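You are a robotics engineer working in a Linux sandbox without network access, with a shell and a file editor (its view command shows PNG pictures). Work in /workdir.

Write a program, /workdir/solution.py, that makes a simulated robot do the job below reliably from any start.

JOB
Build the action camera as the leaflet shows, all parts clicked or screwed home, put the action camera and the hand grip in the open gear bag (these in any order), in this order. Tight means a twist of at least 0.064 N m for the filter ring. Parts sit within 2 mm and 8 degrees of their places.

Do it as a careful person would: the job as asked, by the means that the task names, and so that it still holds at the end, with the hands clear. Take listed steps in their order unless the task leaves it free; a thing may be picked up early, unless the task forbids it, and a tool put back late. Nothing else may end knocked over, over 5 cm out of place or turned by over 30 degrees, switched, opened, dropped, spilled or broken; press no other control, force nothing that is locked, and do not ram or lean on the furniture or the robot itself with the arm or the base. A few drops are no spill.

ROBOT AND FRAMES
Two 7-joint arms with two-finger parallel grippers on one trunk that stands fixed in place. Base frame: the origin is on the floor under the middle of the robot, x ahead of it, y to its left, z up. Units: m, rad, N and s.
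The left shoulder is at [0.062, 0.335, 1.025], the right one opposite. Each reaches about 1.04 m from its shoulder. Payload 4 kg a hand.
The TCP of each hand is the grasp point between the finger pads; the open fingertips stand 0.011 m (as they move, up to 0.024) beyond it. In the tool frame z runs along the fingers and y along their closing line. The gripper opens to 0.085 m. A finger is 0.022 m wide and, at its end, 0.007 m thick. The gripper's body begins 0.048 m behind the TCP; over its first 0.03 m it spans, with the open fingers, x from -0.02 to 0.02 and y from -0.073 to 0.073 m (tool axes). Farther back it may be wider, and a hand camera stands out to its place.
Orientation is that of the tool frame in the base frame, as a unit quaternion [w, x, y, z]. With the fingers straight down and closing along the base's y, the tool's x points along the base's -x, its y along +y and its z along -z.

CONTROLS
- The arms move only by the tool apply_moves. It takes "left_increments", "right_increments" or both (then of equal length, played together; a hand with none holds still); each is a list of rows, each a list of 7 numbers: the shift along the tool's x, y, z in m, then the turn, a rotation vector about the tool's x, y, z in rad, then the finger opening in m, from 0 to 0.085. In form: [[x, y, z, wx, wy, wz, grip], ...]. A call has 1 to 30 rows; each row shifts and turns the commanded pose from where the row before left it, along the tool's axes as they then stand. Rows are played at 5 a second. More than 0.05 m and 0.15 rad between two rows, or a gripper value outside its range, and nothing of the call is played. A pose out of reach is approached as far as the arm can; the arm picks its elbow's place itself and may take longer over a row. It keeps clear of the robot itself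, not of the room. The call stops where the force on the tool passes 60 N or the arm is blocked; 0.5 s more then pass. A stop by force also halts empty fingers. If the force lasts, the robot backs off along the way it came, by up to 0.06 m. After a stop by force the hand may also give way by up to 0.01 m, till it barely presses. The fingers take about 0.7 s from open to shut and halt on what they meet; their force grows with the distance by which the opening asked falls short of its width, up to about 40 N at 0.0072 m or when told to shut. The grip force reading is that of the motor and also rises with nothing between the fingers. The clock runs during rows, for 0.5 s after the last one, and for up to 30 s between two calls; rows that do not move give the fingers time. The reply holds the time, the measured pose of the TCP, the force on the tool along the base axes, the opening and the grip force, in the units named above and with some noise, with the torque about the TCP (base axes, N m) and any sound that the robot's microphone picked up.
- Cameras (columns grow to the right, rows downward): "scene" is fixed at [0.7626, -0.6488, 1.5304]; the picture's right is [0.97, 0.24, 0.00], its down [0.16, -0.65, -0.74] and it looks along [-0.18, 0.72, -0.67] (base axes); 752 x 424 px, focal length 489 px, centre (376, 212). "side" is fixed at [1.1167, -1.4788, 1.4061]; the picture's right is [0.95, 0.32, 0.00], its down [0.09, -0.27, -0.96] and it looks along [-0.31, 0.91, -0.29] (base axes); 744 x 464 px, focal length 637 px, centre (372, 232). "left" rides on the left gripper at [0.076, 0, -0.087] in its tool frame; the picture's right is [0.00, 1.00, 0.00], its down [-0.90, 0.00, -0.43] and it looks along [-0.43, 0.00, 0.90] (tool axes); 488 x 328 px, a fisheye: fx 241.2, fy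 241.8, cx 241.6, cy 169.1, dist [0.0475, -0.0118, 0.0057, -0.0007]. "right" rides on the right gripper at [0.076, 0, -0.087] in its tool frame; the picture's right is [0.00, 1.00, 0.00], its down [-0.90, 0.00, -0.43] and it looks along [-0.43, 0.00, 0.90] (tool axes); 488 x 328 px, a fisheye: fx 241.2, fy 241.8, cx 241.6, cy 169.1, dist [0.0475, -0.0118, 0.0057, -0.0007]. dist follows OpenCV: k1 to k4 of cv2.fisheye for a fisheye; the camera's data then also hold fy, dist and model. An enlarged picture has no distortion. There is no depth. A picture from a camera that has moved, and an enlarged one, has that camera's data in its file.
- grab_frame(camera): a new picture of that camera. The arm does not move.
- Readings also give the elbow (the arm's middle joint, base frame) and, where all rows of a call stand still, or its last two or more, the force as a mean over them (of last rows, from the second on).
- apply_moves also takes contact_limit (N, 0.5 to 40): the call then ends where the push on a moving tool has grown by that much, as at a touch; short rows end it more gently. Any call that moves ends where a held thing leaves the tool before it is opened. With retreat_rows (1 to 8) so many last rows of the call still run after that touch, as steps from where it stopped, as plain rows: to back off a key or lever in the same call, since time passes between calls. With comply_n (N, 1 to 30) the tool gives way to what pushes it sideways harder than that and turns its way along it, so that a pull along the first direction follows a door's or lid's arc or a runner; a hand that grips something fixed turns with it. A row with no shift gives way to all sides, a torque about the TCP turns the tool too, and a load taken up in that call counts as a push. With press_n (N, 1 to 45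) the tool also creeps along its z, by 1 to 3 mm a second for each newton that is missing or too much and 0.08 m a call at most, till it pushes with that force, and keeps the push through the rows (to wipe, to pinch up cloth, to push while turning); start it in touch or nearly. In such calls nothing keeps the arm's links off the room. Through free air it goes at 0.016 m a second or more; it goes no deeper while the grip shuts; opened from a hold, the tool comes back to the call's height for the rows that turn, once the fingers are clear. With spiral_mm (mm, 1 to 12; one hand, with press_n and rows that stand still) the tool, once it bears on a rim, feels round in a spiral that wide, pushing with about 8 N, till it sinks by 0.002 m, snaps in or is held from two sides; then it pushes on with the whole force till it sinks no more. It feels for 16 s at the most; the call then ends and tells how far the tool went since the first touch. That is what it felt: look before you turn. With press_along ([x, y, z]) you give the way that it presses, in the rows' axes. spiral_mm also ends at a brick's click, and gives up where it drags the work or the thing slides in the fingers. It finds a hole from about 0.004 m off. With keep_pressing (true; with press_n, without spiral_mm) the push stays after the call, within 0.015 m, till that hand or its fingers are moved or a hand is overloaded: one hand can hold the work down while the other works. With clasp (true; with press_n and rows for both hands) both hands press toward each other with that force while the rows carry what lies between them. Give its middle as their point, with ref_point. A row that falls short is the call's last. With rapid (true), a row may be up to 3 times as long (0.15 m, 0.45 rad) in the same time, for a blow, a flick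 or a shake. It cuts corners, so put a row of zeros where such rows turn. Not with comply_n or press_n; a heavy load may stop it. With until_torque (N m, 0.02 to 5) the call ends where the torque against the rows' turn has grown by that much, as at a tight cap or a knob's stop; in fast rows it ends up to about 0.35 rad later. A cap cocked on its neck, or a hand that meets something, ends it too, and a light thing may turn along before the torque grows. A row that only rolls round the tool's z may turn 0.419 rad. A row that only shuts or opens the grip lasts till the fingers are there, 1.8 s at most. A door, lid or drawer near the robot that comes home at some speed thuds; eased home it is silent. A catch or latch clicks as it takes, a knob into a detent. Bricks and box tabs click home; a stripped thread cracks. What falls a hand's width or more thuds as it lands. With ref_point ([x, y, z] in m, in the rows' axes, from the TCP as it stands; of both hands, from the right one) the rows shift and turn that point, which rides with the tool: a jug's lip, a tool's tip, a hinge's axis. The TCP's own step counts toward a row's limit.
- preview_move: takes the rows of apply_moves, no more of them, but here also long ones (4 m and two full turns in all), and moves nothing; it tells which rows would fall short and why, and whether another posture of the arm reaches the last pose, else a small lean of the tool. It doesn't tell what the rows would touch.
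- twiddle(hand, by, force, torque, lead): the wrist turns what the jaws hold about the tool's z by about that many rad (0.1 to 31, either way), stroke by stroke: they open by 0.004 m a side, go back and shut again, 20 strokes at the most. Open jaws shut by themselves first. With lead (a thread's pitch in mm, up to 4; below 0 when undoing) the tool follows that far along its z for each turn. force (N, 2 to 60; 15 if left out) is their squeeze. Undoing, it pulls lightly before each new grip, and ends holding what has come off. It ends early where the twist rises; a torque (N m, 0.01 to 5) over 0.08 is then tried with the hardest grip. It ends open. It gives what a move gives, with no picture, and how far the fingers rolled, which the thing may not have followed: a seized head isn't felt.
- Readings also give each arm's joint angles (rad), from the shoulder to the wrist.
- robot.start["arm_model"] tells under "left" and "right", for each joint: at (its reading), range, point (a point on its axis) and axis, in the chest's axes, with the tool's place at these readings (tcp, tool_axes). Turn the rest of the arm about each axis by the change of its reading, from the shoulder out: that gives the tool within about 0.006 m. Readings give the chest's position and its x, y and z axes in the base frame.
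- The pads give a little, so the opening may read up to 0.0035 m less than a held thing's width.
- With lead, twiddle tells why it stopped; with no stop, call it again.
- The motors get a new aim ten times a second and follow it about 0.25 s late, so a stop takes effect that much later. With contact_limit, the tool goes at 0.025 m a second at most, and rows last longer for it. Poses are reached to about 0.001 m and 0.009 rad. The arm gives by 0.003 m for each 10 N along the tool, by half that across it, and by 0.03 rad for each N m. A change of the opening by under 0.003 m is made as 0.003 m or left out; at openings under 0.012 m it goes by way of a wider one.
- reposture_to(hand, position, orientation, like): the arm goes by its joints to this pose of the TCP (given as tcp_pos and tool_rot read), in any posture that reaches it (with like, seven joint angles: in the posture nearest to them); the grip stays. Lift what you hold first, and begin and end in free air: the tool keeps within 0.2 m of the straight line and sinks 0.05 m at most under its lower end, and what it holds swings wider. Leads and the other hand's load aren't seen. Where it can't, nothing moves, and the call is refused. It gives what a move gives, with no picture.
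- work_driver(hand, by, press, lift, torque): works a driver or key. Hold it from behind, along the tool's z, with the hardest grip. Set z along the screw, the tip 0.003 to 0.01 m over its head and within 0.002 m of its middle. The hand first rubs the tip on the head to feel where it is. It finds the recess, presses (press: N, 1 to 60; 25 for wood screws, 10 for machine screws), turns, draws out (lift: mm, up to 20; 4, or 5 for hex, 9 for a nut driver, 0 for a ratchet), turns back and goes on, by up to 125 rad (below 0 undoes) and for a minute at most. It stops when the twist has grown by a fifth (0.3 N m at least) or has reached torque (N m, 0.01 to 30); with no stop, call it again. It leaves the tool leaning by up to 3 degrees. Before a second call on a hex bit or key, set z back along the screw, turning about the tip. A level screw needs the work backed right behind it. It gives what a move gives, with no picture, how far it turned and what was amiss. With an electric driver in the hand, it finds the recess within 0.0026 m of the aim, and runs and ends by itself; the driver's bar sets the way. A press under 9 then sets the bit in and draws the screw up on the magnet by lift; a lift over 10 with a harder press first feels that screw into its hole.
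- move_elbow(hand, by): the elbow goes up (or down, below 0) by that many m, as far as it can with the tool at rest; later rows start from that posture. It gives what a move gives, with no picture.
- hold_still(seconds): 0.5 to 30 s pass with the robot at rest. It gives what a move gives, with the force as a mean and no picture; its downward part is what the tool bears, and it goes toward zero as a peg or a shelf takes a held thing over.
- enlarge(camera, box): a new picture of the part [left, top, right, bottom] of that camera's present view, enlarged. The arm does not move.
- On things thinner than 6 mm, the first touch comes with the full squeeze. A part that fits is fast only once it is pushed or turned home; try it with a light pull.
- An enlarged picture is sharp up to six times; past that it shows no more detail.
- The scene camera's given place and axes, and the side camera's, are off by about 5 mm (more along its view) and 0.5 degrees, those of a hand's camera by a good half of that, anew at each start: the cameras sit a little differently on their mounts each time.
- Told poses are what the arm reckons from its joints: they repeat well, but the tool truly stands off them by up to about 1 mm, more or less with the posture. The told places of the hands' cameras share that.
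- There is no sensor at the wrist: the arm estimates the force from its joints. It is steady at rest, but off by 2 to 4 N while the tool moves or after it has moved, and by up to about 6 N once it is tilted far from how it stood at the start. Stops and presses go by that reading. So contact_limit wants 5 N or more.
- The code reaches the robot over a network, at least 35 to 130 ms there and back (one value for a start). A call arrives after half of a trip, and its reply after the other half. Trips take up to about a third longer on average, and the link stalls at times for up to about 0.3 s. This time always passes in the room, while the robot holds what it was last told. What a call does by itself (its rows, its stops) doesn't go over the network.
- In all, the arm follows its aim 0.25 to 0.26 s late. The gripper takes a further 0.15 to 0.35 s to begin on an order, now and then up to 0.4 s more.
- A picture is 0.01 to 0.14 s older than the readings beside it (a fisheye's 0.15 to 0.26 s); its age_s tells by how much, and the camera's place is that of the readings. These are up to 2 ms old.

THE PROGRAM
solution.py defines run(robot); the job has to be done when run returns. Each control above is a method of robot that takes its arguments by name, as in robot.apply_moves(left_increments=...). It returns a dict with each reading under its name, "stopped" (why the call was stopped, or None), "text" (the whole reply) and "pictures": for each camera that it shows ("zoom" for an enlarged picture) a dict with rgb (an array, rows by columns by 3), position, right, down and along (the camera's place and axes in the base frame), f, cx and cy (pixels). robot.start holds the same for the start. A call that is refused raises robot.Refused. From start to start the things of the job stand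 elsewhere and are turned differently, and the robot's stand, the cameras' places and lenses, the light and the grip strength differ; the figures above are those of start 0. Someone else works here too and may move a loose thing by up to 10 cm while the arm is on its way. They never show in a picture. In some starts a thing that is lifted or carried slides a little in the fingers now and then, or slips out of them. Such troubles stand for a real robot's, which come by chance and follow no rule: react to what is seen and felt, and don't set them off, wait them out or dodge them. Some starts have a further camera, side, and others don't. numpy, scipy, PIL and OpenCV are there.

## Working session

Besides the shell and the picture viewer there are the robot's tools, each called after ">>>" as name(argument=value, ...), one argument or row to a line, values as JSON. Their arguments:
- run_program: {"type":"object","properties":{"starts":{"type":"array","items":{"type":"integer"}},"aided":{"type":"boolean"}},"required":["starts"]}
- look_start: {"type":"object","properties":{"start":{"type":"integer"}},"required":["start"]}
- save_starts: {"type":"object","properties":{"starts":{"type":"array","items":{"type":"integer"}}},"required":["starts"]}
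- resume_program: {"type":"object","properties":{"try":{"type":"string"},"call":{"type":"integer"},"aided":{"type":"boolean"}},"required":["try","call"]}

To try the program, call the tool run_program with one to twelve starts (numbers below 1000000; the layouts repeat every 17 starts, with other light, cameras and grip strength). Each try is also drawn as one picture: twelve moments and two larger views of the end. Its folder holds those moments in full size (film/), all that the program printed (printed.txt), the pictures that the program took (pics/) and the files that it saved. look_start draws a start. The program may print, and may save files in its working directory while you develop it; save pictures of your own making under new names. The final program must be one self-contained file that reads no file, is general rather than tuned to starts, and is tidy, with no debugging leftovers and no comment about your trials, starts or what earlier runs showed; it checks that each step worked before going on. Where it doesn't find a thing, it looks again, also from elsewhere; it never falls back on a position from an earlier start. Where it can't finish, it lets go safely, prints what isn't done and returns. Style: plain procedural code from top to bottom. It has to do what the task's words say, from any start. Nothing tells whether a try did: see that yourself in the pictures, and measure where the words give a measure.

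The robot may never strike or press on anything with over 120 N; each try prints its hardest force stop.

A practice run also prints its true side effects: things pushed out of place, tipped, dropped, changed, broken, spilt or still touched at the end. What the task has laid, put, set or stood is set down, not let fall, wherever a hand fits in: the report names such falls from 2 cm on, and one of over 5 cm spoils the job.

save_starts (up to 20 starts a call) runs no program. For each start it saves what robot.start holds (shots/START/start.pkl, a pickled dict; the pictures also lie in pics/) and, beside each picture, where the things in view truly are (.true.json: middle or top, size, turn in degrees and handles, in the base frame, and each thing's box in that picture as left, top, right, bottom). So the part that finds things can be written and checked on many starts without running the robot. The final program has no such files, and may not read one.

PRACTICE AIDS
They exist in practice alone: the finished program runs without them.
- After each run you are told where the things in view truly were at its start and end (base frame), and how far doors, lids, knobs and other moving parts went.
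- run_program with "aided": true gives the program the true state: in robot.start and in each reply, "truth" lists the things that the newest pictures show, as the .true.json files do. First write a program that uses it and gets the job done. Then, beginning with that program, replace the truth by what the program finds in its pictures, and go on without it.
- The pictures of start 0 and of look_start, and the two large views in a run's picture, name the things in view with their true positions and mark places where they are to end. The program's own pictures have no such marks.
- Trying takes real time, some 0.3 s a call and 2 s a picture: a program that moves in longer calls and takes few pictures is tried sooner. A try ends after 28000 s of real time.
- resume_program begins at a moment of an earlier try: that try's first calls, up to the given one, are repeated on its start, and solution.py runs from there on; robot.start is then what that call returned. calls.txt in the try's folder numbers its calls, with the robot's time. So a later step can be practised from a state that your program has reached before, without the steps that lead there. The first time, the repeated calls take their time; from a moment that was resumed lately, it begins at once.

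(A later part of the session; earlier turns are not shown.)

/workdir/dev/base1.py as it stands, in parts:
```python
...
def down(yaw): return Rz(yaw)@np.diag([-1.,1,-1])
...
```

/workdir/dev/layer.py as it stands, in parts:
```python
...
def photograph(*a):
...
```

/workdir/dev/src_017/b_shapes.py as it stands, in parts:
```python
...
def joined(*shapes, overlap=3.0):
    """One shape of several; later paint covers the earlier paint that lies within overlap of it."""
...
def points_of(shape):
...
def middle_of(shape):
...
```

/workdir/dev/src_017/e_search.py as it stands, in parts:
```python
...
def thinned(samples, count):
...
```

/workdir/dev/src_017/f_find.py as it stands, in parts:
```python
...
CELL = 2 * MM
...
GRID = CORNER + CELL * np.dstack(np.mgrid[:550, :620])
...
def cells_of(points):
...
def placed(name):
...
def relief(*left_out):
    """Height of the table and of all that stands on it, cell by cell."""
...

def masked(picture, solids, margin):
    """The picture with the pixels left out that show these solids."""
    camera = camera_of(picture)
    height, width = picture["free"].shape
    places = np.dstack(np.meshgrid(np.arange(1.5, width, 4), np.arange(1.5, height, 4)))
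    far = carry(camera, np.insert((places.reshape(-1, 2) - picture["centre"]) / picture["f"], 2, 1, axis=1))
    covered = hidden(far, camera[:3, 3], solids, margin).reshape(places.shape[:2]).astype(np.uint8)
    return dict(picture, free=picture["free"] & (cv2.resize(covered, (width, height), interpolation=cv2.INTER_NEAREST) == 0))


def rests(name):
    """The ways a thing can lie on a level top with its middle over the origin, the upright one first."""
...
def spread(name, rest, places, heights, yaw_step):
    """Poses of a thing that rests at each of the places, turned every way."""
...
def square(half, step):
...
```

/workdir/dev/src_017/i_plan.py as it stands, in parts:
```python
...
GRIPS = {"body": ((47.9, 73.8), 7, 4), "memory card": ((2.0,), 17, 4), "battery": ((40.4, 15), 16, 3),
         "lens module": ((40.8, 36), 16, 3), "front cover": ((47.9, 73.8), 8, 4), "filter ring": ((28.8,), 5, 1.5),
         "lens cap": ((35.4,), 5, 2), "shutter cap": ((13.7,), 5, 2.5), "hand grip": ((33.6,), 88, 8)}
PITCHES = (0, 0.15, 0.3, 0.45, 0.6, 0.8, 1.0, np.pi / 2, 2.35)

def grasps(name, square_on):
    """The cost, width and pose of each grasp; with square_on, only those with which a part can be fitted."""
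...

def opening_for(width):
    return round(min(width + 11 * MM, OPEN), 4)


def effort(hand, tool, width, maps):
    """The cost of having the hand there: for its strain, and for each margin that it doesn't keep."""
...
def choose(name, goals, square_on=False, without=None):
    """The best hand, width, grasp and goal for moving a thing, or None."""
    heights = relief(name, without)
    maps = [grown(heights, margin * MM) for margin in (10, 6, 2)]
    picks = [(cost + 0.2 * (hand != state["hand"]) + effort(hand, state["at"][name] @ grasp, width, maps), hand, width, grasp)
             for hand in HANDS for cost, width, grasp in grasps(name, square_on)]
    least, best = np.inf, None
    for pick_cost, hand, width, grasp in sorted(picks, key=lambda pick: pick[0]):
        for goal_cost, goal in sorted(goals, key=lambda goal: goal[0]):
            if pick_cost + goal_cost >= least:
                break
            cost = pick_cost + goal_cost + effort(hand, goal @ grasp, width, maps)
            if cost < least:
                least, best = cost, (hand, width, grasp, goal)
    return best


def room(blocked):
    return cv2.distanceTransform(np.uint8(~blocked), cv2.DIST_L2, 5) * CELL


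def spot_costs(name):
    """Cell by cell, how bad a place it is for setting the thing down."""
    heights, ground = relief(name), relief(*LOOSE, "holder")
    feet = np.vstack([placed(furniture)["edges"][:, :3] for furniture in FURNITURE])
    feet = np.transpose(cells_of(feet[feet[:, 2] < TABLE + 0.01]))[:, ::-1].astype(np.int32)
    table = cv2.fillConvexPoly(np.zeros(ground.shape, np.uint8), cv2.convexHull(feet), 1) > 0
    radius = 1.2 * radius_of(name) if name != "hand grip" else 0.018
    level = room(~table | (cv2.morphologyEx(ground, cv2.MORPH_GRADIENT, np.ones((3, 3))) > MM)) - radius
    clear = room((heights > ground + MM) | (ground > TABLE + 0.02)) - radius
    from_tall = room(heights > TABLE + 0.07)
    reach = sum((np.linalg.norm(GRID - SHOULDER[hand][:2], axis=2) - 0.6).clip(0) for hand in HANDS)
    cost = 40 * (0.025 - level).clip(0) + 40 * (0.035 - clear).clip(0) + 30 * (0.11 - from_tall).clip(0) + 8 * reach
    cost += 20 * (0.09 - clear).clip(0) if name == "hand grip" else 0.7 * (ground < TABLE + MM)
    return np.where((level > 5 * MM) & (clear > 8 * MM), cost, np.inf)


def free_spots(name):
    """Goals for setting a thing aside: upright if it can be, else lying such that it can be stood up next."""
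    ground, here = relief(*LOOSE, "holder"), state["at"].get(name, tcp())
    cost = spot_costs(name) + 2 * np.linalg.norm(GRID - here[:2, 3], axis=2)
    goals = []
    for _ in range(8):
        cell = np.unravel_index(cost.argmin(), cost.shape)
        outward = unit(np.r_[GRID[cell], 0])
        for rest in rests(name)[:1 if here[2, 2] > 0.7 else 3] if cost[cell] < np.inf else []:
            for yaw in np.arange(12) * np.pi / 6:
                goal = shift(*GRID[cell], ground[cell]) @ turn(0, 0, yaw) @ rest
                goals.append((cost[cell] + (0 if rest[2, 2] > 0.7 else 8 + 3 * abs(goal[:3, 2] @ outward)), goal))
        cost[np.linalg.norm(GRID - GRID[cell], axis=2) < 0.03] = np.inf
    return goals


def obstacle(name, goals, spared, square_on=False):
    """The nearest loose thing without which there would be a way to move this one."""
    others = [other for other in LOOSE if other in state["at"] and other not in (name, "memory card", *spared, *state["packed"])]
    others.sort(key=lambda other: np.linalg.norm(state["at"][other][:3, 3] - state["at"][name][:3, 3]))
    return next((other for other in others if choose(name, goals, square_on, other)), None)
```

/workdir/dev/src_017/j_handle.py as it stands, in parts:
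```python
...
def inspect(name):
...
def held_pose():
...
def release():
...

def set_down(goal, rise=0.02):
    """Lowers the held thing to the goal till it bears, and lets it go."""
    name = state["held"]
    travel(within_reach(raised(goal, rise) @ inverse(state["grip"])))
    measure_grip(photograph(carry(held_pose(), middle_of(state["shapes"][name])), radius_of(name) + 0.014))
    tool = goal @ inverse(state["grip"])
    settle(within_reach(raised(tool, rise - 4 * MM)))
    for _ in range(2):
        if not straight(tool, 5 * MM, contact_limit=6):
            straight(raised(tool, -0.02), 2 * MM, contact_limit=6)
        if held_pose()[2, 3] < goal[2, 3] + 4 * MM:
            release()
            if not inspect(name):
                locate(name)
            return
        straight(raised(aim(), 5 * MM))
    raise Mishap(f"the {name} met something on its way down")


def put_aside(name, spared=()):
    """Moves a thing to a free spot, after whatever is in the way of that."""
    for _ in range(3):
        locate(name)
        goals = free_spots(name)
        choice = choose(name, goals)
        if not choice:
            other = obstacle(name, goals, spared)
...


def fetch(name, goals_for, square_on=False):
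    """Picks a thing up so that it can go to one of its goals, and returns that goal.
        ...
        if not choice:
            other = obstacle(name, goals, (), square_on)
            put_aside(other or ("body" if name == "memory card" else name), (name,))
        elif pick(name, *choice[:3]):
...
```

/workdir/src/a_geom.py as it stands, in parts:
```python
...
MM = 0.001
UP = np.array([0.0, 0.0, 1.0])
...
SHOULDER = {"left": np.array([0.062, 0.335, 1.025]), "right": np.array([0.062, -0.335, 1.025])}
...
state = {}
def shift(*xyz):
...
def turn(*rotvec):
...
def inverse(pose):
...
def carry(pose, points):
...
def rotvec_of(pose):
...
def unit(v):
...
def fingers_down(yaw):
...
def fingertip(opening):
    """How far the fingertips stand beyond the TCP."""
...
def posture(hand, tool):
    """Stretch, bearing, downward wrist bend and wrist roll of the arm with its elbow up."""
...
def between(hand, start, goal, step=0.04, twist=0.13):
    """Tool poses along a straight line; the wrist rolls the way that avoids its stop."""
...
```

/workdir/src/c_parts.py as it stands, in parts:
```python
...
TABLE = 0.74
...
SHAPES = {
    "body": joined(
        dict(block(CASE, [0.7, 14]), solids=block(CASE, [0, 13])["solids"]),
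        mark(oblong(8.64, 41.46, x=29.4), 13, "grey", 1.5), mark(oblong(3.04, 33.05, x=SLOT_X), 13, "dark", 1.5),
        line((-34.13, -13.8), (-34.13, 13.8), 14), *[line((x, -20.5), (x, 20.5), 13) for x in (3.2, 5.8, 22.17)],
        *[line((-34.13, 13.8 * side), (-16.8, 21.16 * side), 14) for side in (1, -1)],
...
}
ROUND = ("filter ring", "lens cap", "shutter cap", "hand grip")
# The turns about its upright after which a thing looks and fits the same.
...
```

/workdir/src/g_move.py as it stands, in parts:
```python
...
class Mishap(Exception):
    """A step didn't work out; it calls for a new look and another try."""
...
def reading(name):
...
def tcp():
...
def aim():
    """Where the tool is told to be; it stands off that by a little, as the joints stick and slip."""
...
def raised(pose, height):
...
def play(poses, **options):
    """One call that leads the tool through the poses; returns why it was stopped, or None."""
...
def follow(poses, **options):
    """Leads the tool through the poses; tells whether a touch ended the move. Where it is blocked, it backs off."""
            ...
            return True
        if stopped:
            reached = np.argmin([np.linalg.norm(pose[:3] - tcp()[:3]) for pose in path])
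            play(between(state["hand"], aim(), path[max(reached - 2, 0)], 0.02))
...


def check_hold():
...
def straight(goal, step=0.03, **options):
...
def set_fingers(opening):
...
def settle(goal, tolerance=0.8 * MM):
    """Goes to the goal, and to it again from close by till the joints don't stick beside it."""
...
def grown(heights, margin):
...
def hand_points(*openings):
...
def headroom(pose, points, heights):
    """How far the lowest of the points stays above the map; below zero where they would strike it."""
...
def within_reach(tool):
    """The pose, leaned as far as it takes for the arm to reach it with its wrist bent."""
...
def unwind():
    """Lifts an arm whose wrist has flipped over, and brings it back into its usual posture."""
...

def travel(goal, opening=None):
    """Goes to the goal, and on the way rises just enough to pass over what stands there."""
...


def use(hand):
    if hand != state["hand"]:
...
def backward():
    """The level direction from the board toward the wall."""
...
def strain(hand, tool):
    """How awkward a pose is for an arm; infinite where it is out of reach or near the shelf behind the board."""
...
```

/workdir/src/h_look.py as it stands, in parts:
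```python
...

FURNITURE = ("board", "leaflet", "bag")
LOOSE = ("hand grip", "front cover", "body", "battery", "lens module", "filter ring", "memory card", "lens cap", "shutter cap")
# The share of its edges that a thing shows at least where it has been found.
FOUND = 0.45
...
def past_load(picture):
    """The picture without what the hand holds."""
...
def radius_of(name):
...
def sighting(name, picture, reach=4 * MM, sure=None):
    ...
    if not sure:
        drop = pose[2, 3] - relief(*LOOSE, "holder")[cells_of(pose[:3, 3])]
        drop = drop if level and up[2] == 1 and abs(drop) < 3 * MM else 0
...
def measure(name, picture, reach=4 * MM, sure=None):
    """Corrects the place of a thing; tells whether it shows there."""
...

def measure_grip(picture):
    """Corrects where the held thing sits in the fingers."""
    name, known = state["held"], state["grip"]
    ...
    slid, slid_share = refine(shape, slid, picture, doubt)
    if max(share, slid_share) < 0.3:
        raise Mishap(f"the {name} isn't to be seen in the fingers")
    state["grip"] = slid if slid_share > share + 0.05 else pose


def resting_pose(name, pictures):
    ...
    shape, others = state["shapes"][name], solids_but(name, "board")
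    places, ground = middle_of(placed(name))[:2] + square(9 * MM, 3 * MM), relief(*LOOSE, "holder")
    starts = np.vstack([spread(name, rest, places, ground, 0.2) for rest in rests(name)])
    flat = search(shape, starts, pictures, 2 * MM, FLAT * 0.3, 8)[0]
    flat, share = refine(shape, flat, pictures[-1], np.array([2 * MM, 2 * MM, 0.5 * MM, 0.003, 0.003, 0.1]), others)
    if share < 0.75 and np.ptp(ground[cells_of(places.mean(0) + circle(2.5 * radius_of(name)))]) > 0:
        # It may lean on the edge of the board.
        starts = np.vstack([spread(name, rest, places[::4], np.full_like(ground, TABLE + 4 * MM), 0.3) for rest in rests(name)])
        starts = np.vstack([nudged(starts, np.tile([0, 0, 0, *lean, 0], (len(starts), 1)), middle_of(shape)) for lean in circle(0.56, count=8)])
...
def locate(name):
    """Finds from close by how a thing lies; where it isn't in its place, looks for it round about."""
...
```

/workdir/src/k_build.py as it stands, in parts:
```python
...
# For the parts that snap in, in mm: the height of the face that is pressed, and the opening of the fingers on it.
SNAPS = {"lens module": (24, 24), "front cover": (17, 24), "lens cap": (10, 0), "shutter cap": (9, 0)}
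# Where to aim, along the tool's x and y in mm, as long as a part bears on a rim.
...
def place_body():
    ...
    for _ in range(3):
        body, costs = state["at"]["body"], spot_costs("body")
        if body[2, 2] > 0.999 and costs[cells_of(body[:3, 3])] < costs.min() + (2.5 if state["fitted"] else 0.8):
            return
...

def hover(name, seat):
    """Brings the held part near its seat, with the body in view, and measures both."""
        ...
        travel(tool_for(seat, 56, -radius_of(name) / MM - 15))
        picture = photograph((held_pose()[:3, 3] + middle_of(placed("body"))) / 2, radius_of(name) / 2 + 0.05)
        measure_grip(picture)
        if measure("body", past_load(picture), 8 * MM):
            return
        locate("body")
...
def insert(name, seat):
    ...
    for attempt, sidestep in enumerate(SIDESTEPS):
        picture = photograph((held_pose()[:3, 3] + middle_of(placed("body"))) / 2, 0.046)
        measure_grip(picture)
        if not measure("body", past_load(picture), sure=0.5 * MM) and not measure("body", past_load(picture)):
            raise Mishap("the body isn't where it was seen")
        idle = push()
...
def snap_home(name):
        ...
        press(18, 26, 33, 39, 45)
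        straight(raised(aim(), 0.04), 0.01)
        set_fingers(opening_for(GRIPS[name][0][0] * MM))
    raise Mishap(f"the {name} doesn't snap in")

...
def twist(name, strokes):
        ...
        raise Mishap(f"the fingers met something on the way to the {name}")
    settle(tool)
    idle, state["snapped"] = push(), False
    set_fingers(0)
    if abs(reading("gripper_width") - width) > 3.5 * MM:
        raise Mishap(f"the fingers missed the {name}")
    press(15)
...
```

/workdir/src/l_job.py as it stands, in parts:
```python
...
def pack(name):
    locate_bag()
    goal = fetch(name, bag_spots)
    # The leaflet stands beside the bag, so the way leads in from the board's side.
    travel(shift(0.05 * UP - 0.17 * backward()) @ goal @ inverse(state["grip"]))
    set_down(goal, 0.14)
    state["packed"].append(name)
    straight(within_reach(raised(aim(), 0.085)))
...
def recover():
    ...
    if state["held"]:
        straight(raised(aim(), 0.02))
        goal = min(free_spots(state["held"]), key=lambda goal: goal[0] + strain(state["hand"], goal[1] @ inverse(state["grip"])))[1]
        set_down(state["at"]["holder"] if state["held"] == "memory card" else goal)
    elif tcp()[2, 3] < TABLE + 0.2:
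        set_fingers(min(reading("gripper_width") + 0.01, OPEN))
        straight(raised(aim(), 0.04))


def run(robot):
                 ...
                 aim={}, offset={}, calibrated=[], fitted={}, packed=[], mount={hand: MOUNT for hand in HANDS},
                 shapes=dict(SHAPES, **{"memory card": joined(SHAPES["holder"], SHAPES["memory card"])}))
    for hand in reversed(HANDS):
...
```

```bash
cd /workdir; python3 - <<'E'
def sub(f, old, new, count=1):
    s=open(f).read(); assert s.count(old)>=1, (f, old); open(f,'w').write(s.replace(old,new,count))

# --- map helpers
sub('src/f_find.py','''def masked(picture, solids, margin):''','''def ground():
    """The relief of the furniture alone."""
    return relief(*LOOSE, "holder")


def table_top():
    """The cells that are surely table: those between the feet of the furniture."""
    feet = np.vstack([placed(name)["edges"][:, :3] for name in FURNITURE if name in state["at"]])
    feet = np.transpose(cells_of(feet[feet[:, 2] < TABLE + 0.01]))[:, ::-1].astype(np.int32)
    return cv2.fillConvexPoly(np.zeros(GRID.shape[:2], np.uint8), cv2.convexHull(feet), 1) > 0


def room(blocked):
    return cv2.distanceTransform(np.uint8(~blocked), cv2.DIST_L2, 5) * CELL


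def masked(picture, solids, margin):''')
sub('src/h_look.py','''FURNITURE = ("board", "leaflet", "bag")
LOOSE = ("hand grip", "front cover", "body", "battery", "lens module", "filter ring", "memory card", "lens cap", "shutter cap")
''','')
sub('src/c_parts.py','''ROUND = (''','''FURNITURE = ("board", "leaflet", "bag")
LOOSE = ("hand grip", "front cover", "body", "battery", "lens module", "filter ring", "memory card", "lens cap", "shutter cap")
ROUND = (''')
sub('src/h_look.py','''relief(*LOOSE, "holder")[cells_of(pose[:3, 3])]''','''ground()[cells_of(pose[:3, 3])]''')
sub('src/h_look.py','''    places, ground = middle_of(placed(name))[:2] + square(9 * MM, 3 * MM), relief(*LOOSE, "holder")
    starts = np.vstack([spread(name, rest, places, ground, 0.2) for rest in rests(name)])''','''    places, floor = middle_of(placed(name))[:2] + square(9 * MM, 3 * MM), ground()
    starts = np.vstack([spread(name, rest, places, floor, 0.2) for rest in rests(name)])''')
sub('src/h_look.py','np.ptp(ground[cells_of','np.ptp(floor[cells_of')
sub('src/h_look.py','np.full_like(ground, TABLE','np.full_like(floor, TABLE')
s=open('src/i_plan.py').read()
a,b=s.index('def room(blocked)'),s.index('def obstacle(')
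s=s[:a]+'''def spot_costs(name):
    """Cell by cell, how bad a place it is for setting the thing down."""
    heights, floor = relief(name), ground()
    radius = 1.2 * radius_of(name) if name != "hand grip" else 0.018
    level = room(~table_top() | (cv2.morphologyEx(floor, cv2.MORPH_GRADIENT, np.ones((3, 3))) > MM)) - radius
    clear = room((heights > floor + MM) | (floor > TABLE + 0.02)) - radius
    from_tall = room(heights > TABLE + 0.07)
    reach = sum((np.linalg.norm(GRID - SHOULDER[hand][:2], axis=2) - 0.6).clip(0) for hand in HANDS)
    cost = 40 * (0.025 - level).clip(0) + 40 * (0.035 - clear).clip(0) + 30 * (0.11 - from_tall).clip(0) + 8 * reach
    cost += 20 * (0.09 - clear).clip(0) if name == "hand grip" else 0.7 * (floor < TABLE + MM)
    return np.where((level > 5 * MM) & (clear > 8 * MM), cost, np.inf)


def free_spots(name):
    """Goals for setting a thing aside: upright if it can be, else lying such that it can be stood up next."""
    floor, here = ground(), state["at"].get(name, tcp())
    cost = spot_costs(name) + 2 * np.linalg.norm(GRID - here[:2, 3], axis=2)
    card = name == "memory card"
    goals = [(0, state["at"]["holder"] @ shift(0, 0, 4 * MM) @ turn(0, 0, yaw)) for yaw in (0, np.pi) if card]
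    for _ in range(8):
        cell = np.unravel_index(cost.argmin(), cost.shape)
        outward = unit(np.r_[GRID[cell], 0])
        for rest in rests(name)[card:1 if here[2, 2] > 0.7 else None] if cost[cell] < np.inf else []:
            for yaw in np.arange(12) * np.pi / 6:
                goal = shift(*GRID[cell], floor[cell]) @ turn(0, 0, yaw) @ rest
                goals.append((cost[cell] + (0 if rest[2, 2] > 0.7 else 8 + 3 * abs(goal[:3, 2] @ outward)), goal))
        cost[np.linalg.norm(GRID - GRID[cell], axis=2) < 0.03] = np.inf
    return goals


'''+s[b:]
s=s.replace('''def opening_for(width):''','''def card_pinches():
    """The grasps of a card that lies flat: by its ends, with the pads' lower corners, as yet 3 mm too high."""
    for side in (1, -1):
        for pitch in (0.6, 0.8, 1.0, np.pi / 2):
            for yaw in (0, np.pi):
                yield (0, CARD_LENGTH, turn(0, 0, side * np.pi / 2 - np.pi / 2) @ shift(6.8 * MM, 0, 19 * MM) @ turn(0, pitch, 0)
                       @ shift(6.1 * MM, 0, fingertip(CARD_LENGTH) - 4.9 * MM) @ fingers_down(yaw))


def opening_for(width):''')
s=s.replace('''PITCHES = (''','''CARD_LENGTH = 32 * MM
PITCHES = (''')
s=s.replace('''    picks = [(cost + 0.2 * (hand != state["hand"]) + effort(hand, state["at"][name] @ grasp, width, maps), hand, width, grasp)
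             for hand in HANDS for cost, width, grasp in grasps(name, square_on)]''','''    ways = list(card_pinches() if name == "memory card" and not square_on else grasps(name, square_on))
    picks = [(cost + 0.2 * (hand != state["hand"]) + effort(hand, state["at"][name] @ grasp, width, maps), hand, width, grasp)
             for hand in HANDS for cost, width, grasp in ways]''')
open('src/i_plan.py','w').write(s)

# --- travel
s=open('src/g_move.py').read()
a,b=s.index('def travel('),s.index('def use(hand)')
s=s[:a]+'''def low_route(line, points, heights):
    """The line, bent and lowered such that a load that slips out falls only a little, and not off the table."""
    margins, points = room(~table_top()), thinned(points, 1500)
    share, across = np.linspace(0, np.pi, len(line)), np.cross(UP, (line[-1] - line[0])[:3, 3])
    routes = []
    for bow, wave in square(0.45, 0.15):
        route = np.array(line)
        route[:, :3, 3] += np.outer(bow * np.sin(share) + wave / 2 * np.sin(2 * share), across)
        route[1:, 2, 3] -= [headroom(pose, points, heights) for pose in route[1:]]
        places = route[:, :3, 3]
        risk = 1 + 50 * (carry(route @ state["grip"], np.zeros(3))[:, 2] - TABLE) + 40 * (0.12 - margins[cells_of(places)]).clip(0)
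        risk += [200 * max(posture(state["hand"], pose)[0] - 0.72, 0) for pose in route]
        routes.append((risk[1:] @ np.linalg.norm(np.diff(places, axis=0), axis=1), route))
    return min(routes, key=lambda route: route[0])[1]


def travel(goal, opening=None):
    """Goes to the goal, and on the way rises just enough to pass over what stands there."""
    unwind()
    hand, start = state["hand"], aim()
    opening = state["opening"] if opening is None else opening
    points, heights = hand_points(round(reading("gripper_width"), 3)), grown(relief(), 0.016)
    line = [start, *map(within_reach, between(hand, start, goal, 0.02))]
    if state["held"]:
        points = np.vstack([points, carry(state["grip"], points_of(state["shapes"][state["held"]]))])
        line = low_route(line, points, heights)
    else:
        points = np.vstack([points, hand_points(opening)])
    levels = np.array([pose[2, 3] + max(0.012 - headroom(pose, points, heights), 0) for pose in line])
    path = [start]
    for i, pose in enumerate(line):
        path += between(hand, path[-1], within_reach(raised(pose, levels[max(i - 2, 0):i + 3].max() - pose[2, 3])))
    state["opening"] = opening
    follow([*path[1:], path[-1], *between(hand, path[-1], goal, 0.02), goal])
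    if np.linalg.norm((tcp() - goal)[:3, 3]) > 4 * MM:
        straight(goal)
    if np.linalg.norm((tcp() - goal)[:3, 3]) > 8 * MM or np.linalg.norm(rotvec_of(inverse(goal) @ tcp())) > 0.06:
        raise Mishap("the arm fell short")


'''+s[b:]
s=s.replace('(carry(route @ state["grip"], np.zeros(3))[:, 2] - TABLE)','((route @ state["grip"])[:, 2, 3] - TABLE)')
s=s.replace('''        if stopped:
            reached =''','''        if stopped and "left the tool" in stopped:
            play([aim()] * 4)
            check_hold()
            raise Mishap(f"the {state['held']} has shifted in the fingers")
        if stopped:
            reached =''')
open('src/g_move.py','w').write(s)

sub('src/h_look.py','''def measure_grip(picture):
    """Corrects where the held thing sits in the fingers."""''','''def measure_grip(picture):
    """Corrects where the held thing sits in the fingers; tells whether it shows there."""''')
sub('src/h_look.py','''    if max(share, slid_share) < 0.3:
        raise Mishap(f"the {name} isn't to be seen in the fingers")
    state["grip"] = slid if slid_share > share + 0.05 else pose
''','''    if max(share, slid_share) >= 0.3:
        state["grip"] = slid if slid_share > share + 0.05 else pose
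    return max(share, slid_share) >= 0.3
''')

# --- handling
s=open('src/j_handle.py').read()
s=s.replace('''    settle(tool)
    set_fingers(0)
''','''    settle(tool)
    if name == "memory card" and width == CARD_LENGTH:
        straight(raised(tool, -8 * MM), MM, contact_limit=5)
    set_fingers(0)
''')
a,b=s.index('def set_down('),s.index('def put_aside(')
s=s[:a]+'''def look_at_load():
    name = state["held"]
    return photograph(carry(held_pose(), middle_of(state["shapes"][name])), radius_of(name) + 0.014)


def set_down(goal, rise=0.016):
    """Lowers the held thing to the goal till it bears, and lets it go."""
    name = state["held"]
    if name == "memory card" and goal[2, 2] > 0.7:
        return stand_in_holder(inverse(state["at"]["holder"]) @ goal)
    travel(within_reach(raised(goal, rise) @ inverse(state["grip"])))
    measure_grip(look_at_load())
    tool = goal @ inverse(state["grip"])
    settle(within_reach(raised(tool, rise - 4 * MM)))
    for _ in range(2):
        if not straight(tool, 5 * MM, contact_limit=6):
            straight(raised(tool, -0.025), 2 * MM, contact_limit=6)
        if held_pose()[2, 3] < goal[2, 3] + 4 * MM:
            release()
            if not inspect(name):
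                locate(name)
            return
        straight(raised(aim(), 5 * MM))
    raise Mishap(f"the {name} met something on its way down")


def stand_in_holder(seat):
    """Sticks the held card into its holder; the two then count as one thing again."""
    travel(raised(state["at"]["holder"] @ seat, 0.017) @ inverse(state["grip"]))
    for x, y in ((0, 0), (0, 0), (1, 0), (-1, 0), (0, 1), (0, -1), (1.8, 0), (-1.8, 0)):
        picture = photograph(held_pose()[:3, 3], 0.036)
        measure_grip(picture)
        measure("holder", past_load(picture))
        goal = state["at"]["holder"] @ shift(x * MM, y * MM, 0) @ seat
        settle(raised(goal, 8 * MM) @ inverse(state["grip"]), 0.5 * MM)
        straight(goal @ inverse(state["grip"]), MM, contact_limit=5)
        if held_pose()[2, 3] < goal[2, 3] + 2 * MM:
            release()
            state["at"]["memory card"], state["holder"] = state["at"].pop("holder"), None
            state["shapes"]["memory card"] = CARD_IN_HOLDER
            return
        straight(raised(aim(), 0.012), 5 * MM)
    raise Mishap("the memory card doesn't go into its holder")


'''+s[b:]
s=s.replace('''            other = obstacle(name, goals, (), square_on)
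            put_aside(other or ("body" if name == "memory card" else name), (name,))''','''            fallen = state["at"][name][2, 2] < 0.7
            other = None if fallen else obstacle(name, goals, (), square_on)
            put_aside(other or ("body" if name == "memory card" and not fallen else name), (name,))''')
open('src/j_handle.py','w').write(s)
sub('src/c_parts.py','''FURNITURE = (''','''CARD_IN_HOLDER = joined(SHAPES["holder"], SHAPES["memory card"])
FURNITURE = (''')
sub('src/l_job.py','''joined(SHAPES["holder"], SHAPES["memory card"])}))''','''CARD_IN_HOLDER}))''')

sub('src/k_build.py','''        body, costs = state["at"]["body"], spot_costs("body")
''','''        body, costs = state["at"]["body"], -grown(-spot_costs("body"), 8 * MM)
''')
sub('src/k_build.py','''"lens module": (24, 24), "front cover": (17, 24),''','''"lens module": (24, 26), "front cover": (17, 30),''')
sub('src/k_build.py','''        straight(raised(aim(), 0.04), 0.01)
        set_fingers(opening_for(GRIPS[name][0][0] * MM))
''','''        state["opening"] = opening_for(GRIPS[name][0][0] * MM)
        straight(raised(aim(), 0.04), 0.01)
''')
sub('src/k_build.py','''def hover(name, seat):''','''def measure_both(picture, reach=4 * MM, sure=None):
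    """Corrects the places of the held part and of the body; tells whether the body shows."""
    if not measure_grip(picture):
        raise Mishap(f"the {state['held']} isn't to be seen in the fingers")
    return (sure and measure("body", past_load(picture), sure=sure)) or measure("body", past_load(picture), reach)


def hover(name, seat):''')
sub('src/k_build.py','''        picture = photograph((held_pose()[:3, 3] + middle_of(placed("body"))) / 2, radius_of(name) / 2 + 0.05)
        measure_grip(picture)
        if measure("body", past_load(picture), 8 * MM):
''','''        if measure_both(photograph((held_pose()[:3, 3] + middle_of(placed("body"))) / 2, radius_of(name) / 2 + 0.05), 8 * MM):
''')
sub('src/k_build.py','''        picture = photograph((held_pose()[:3, 3] + middle_of(placed("body"))) / 2, 0.046)
        measure_grip(picture)
        if not measure("body", past_load(picture), sure=0.5 * MM) and not measure("body", past_load(picture)):
''','''        if not measure_both(photograph((held_pose()[:3, 3] + middle_of(placed("body"))) / 2, 0.046), sure=0.5 * MM):
''')

sub('src/l_job.py','''    goal = fetch(name, bag_spots)
    # The leaflet stands beside the bag, so the way leads in from the board's side.
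    travel(shift(0.05 * UP - 0.17 * backward()) @ goal @ inverse(state["grip"]))
    set_down(goal, 0.14)
''','''    set_down(fetch(name, bag_spots), 0.14)
''')
sub('src/l_job.py','''        straight(raised(aim(), 0.02))
        goal = min(free_spots(state["held"]), key=lambda goal: goal[0] + strain(state["hand"], goal[1] @ inverse(state["grip"])))[1]
        set_down(state["at"]["holder"] if state["held"] == "memory card" else goal)
''','''        straight(raised(aim(), 0.02))
        if not measure_grip(look_at_load()):
            # It hangs askew, and perhaps lower.
            state["grip"] = shift(0, 0, 0.018) @ state["grip"]
        goals = free_spots(state["held"])
        set_down(min(goals, key=lambda goal: goal[0] + strain(state["hand"], goal[1] @ inverse(state["grip"])))[1])
''')
sub('src/i_plan.py','''    floor, here = ground(), state["at"].get(name, tcp())
''','''    floor, here = ground(), held_pose() if state["held"] else state["at"][name]
''')
E
grep -n "held_pose()" src/j_handle.py | head -2; sh dev/build.sh; sed -n 1,200p dev/layer.py | tail -22
```

```text
44:def held_pose():
49:    state["at"][state["held"]], state["held"] = held_pose(), None
1718 solution.py
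        if name == 'settle':
            e = inverse(a[0]) @ tcp(); log('settle', (e[:3, 3] * 1e3).round(2), np.degrees(rotvec_of(e)).round(2), 'calls', DEV['calls'] - c0); return r
        if not big or name == 'survey': log(name, *[brief(x) for x in a[:1 if name == 'sits' else 2]], '=', brief(r) if r is not None else '', note, DEV['shares'] or '', f"{time.process_time()-t0:.1f}s")
        return r
    g.__name__ = name; globals()[name] = g
for _n in ('fit', 'pack', 'survey', 'put_aside', 'insert', 'screw_home', 'set_down', 'recover', 'pick', 'locate', 'locate_bag', 'measure', 'measure_grip', 'gap_of', 'twist', 'hook_cover', 'body_turn', 'calibrate', 'find_part', 'find_furniture', 'settle'): traced(_n)
_run = run
def run(robot):
    try:
        if RESUME:
            state.update(pickle.load(open(RESUME, 'rb')), robot=robot, reading=robot.start)
            robot.start['pictures'] = {h: dict(cx=241.6, cy=169.1, f=241.2, dist=[0.0475], rgb=np.zeros((328, 488, 3))) for h in HANDS}
            ask('hold_still', seconds=0.5)
            steps = [(fit, n) for n in SEATS if n not in state['fitted']] + [(pack, n) for n in ('body', 'hand grip') if n not in state['packed']]
            real = survey
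            globals().update(survey=lambda: globals().update(survey=real))
            work(robot, steps)
        else: _run(robot)
    except Exception:
        print(traceback.format_exc()[-1500:])
    finally:
        pickle.dump((DEV['meta'], DEV['fits']), open('fits.pkl', 'wb')); pickle.dump(DEV.get('joints'), open('joints.pkl', 'wb')); print('calls', DEV['calls'], 'pics', DEV['pics'], 'time', state['reading']['time'], 'cpu %.0f' % time.process_time(), 'rss', resource.getrusage(resource.RUSAGE_SELF).ru_maxrss // 1024)
```

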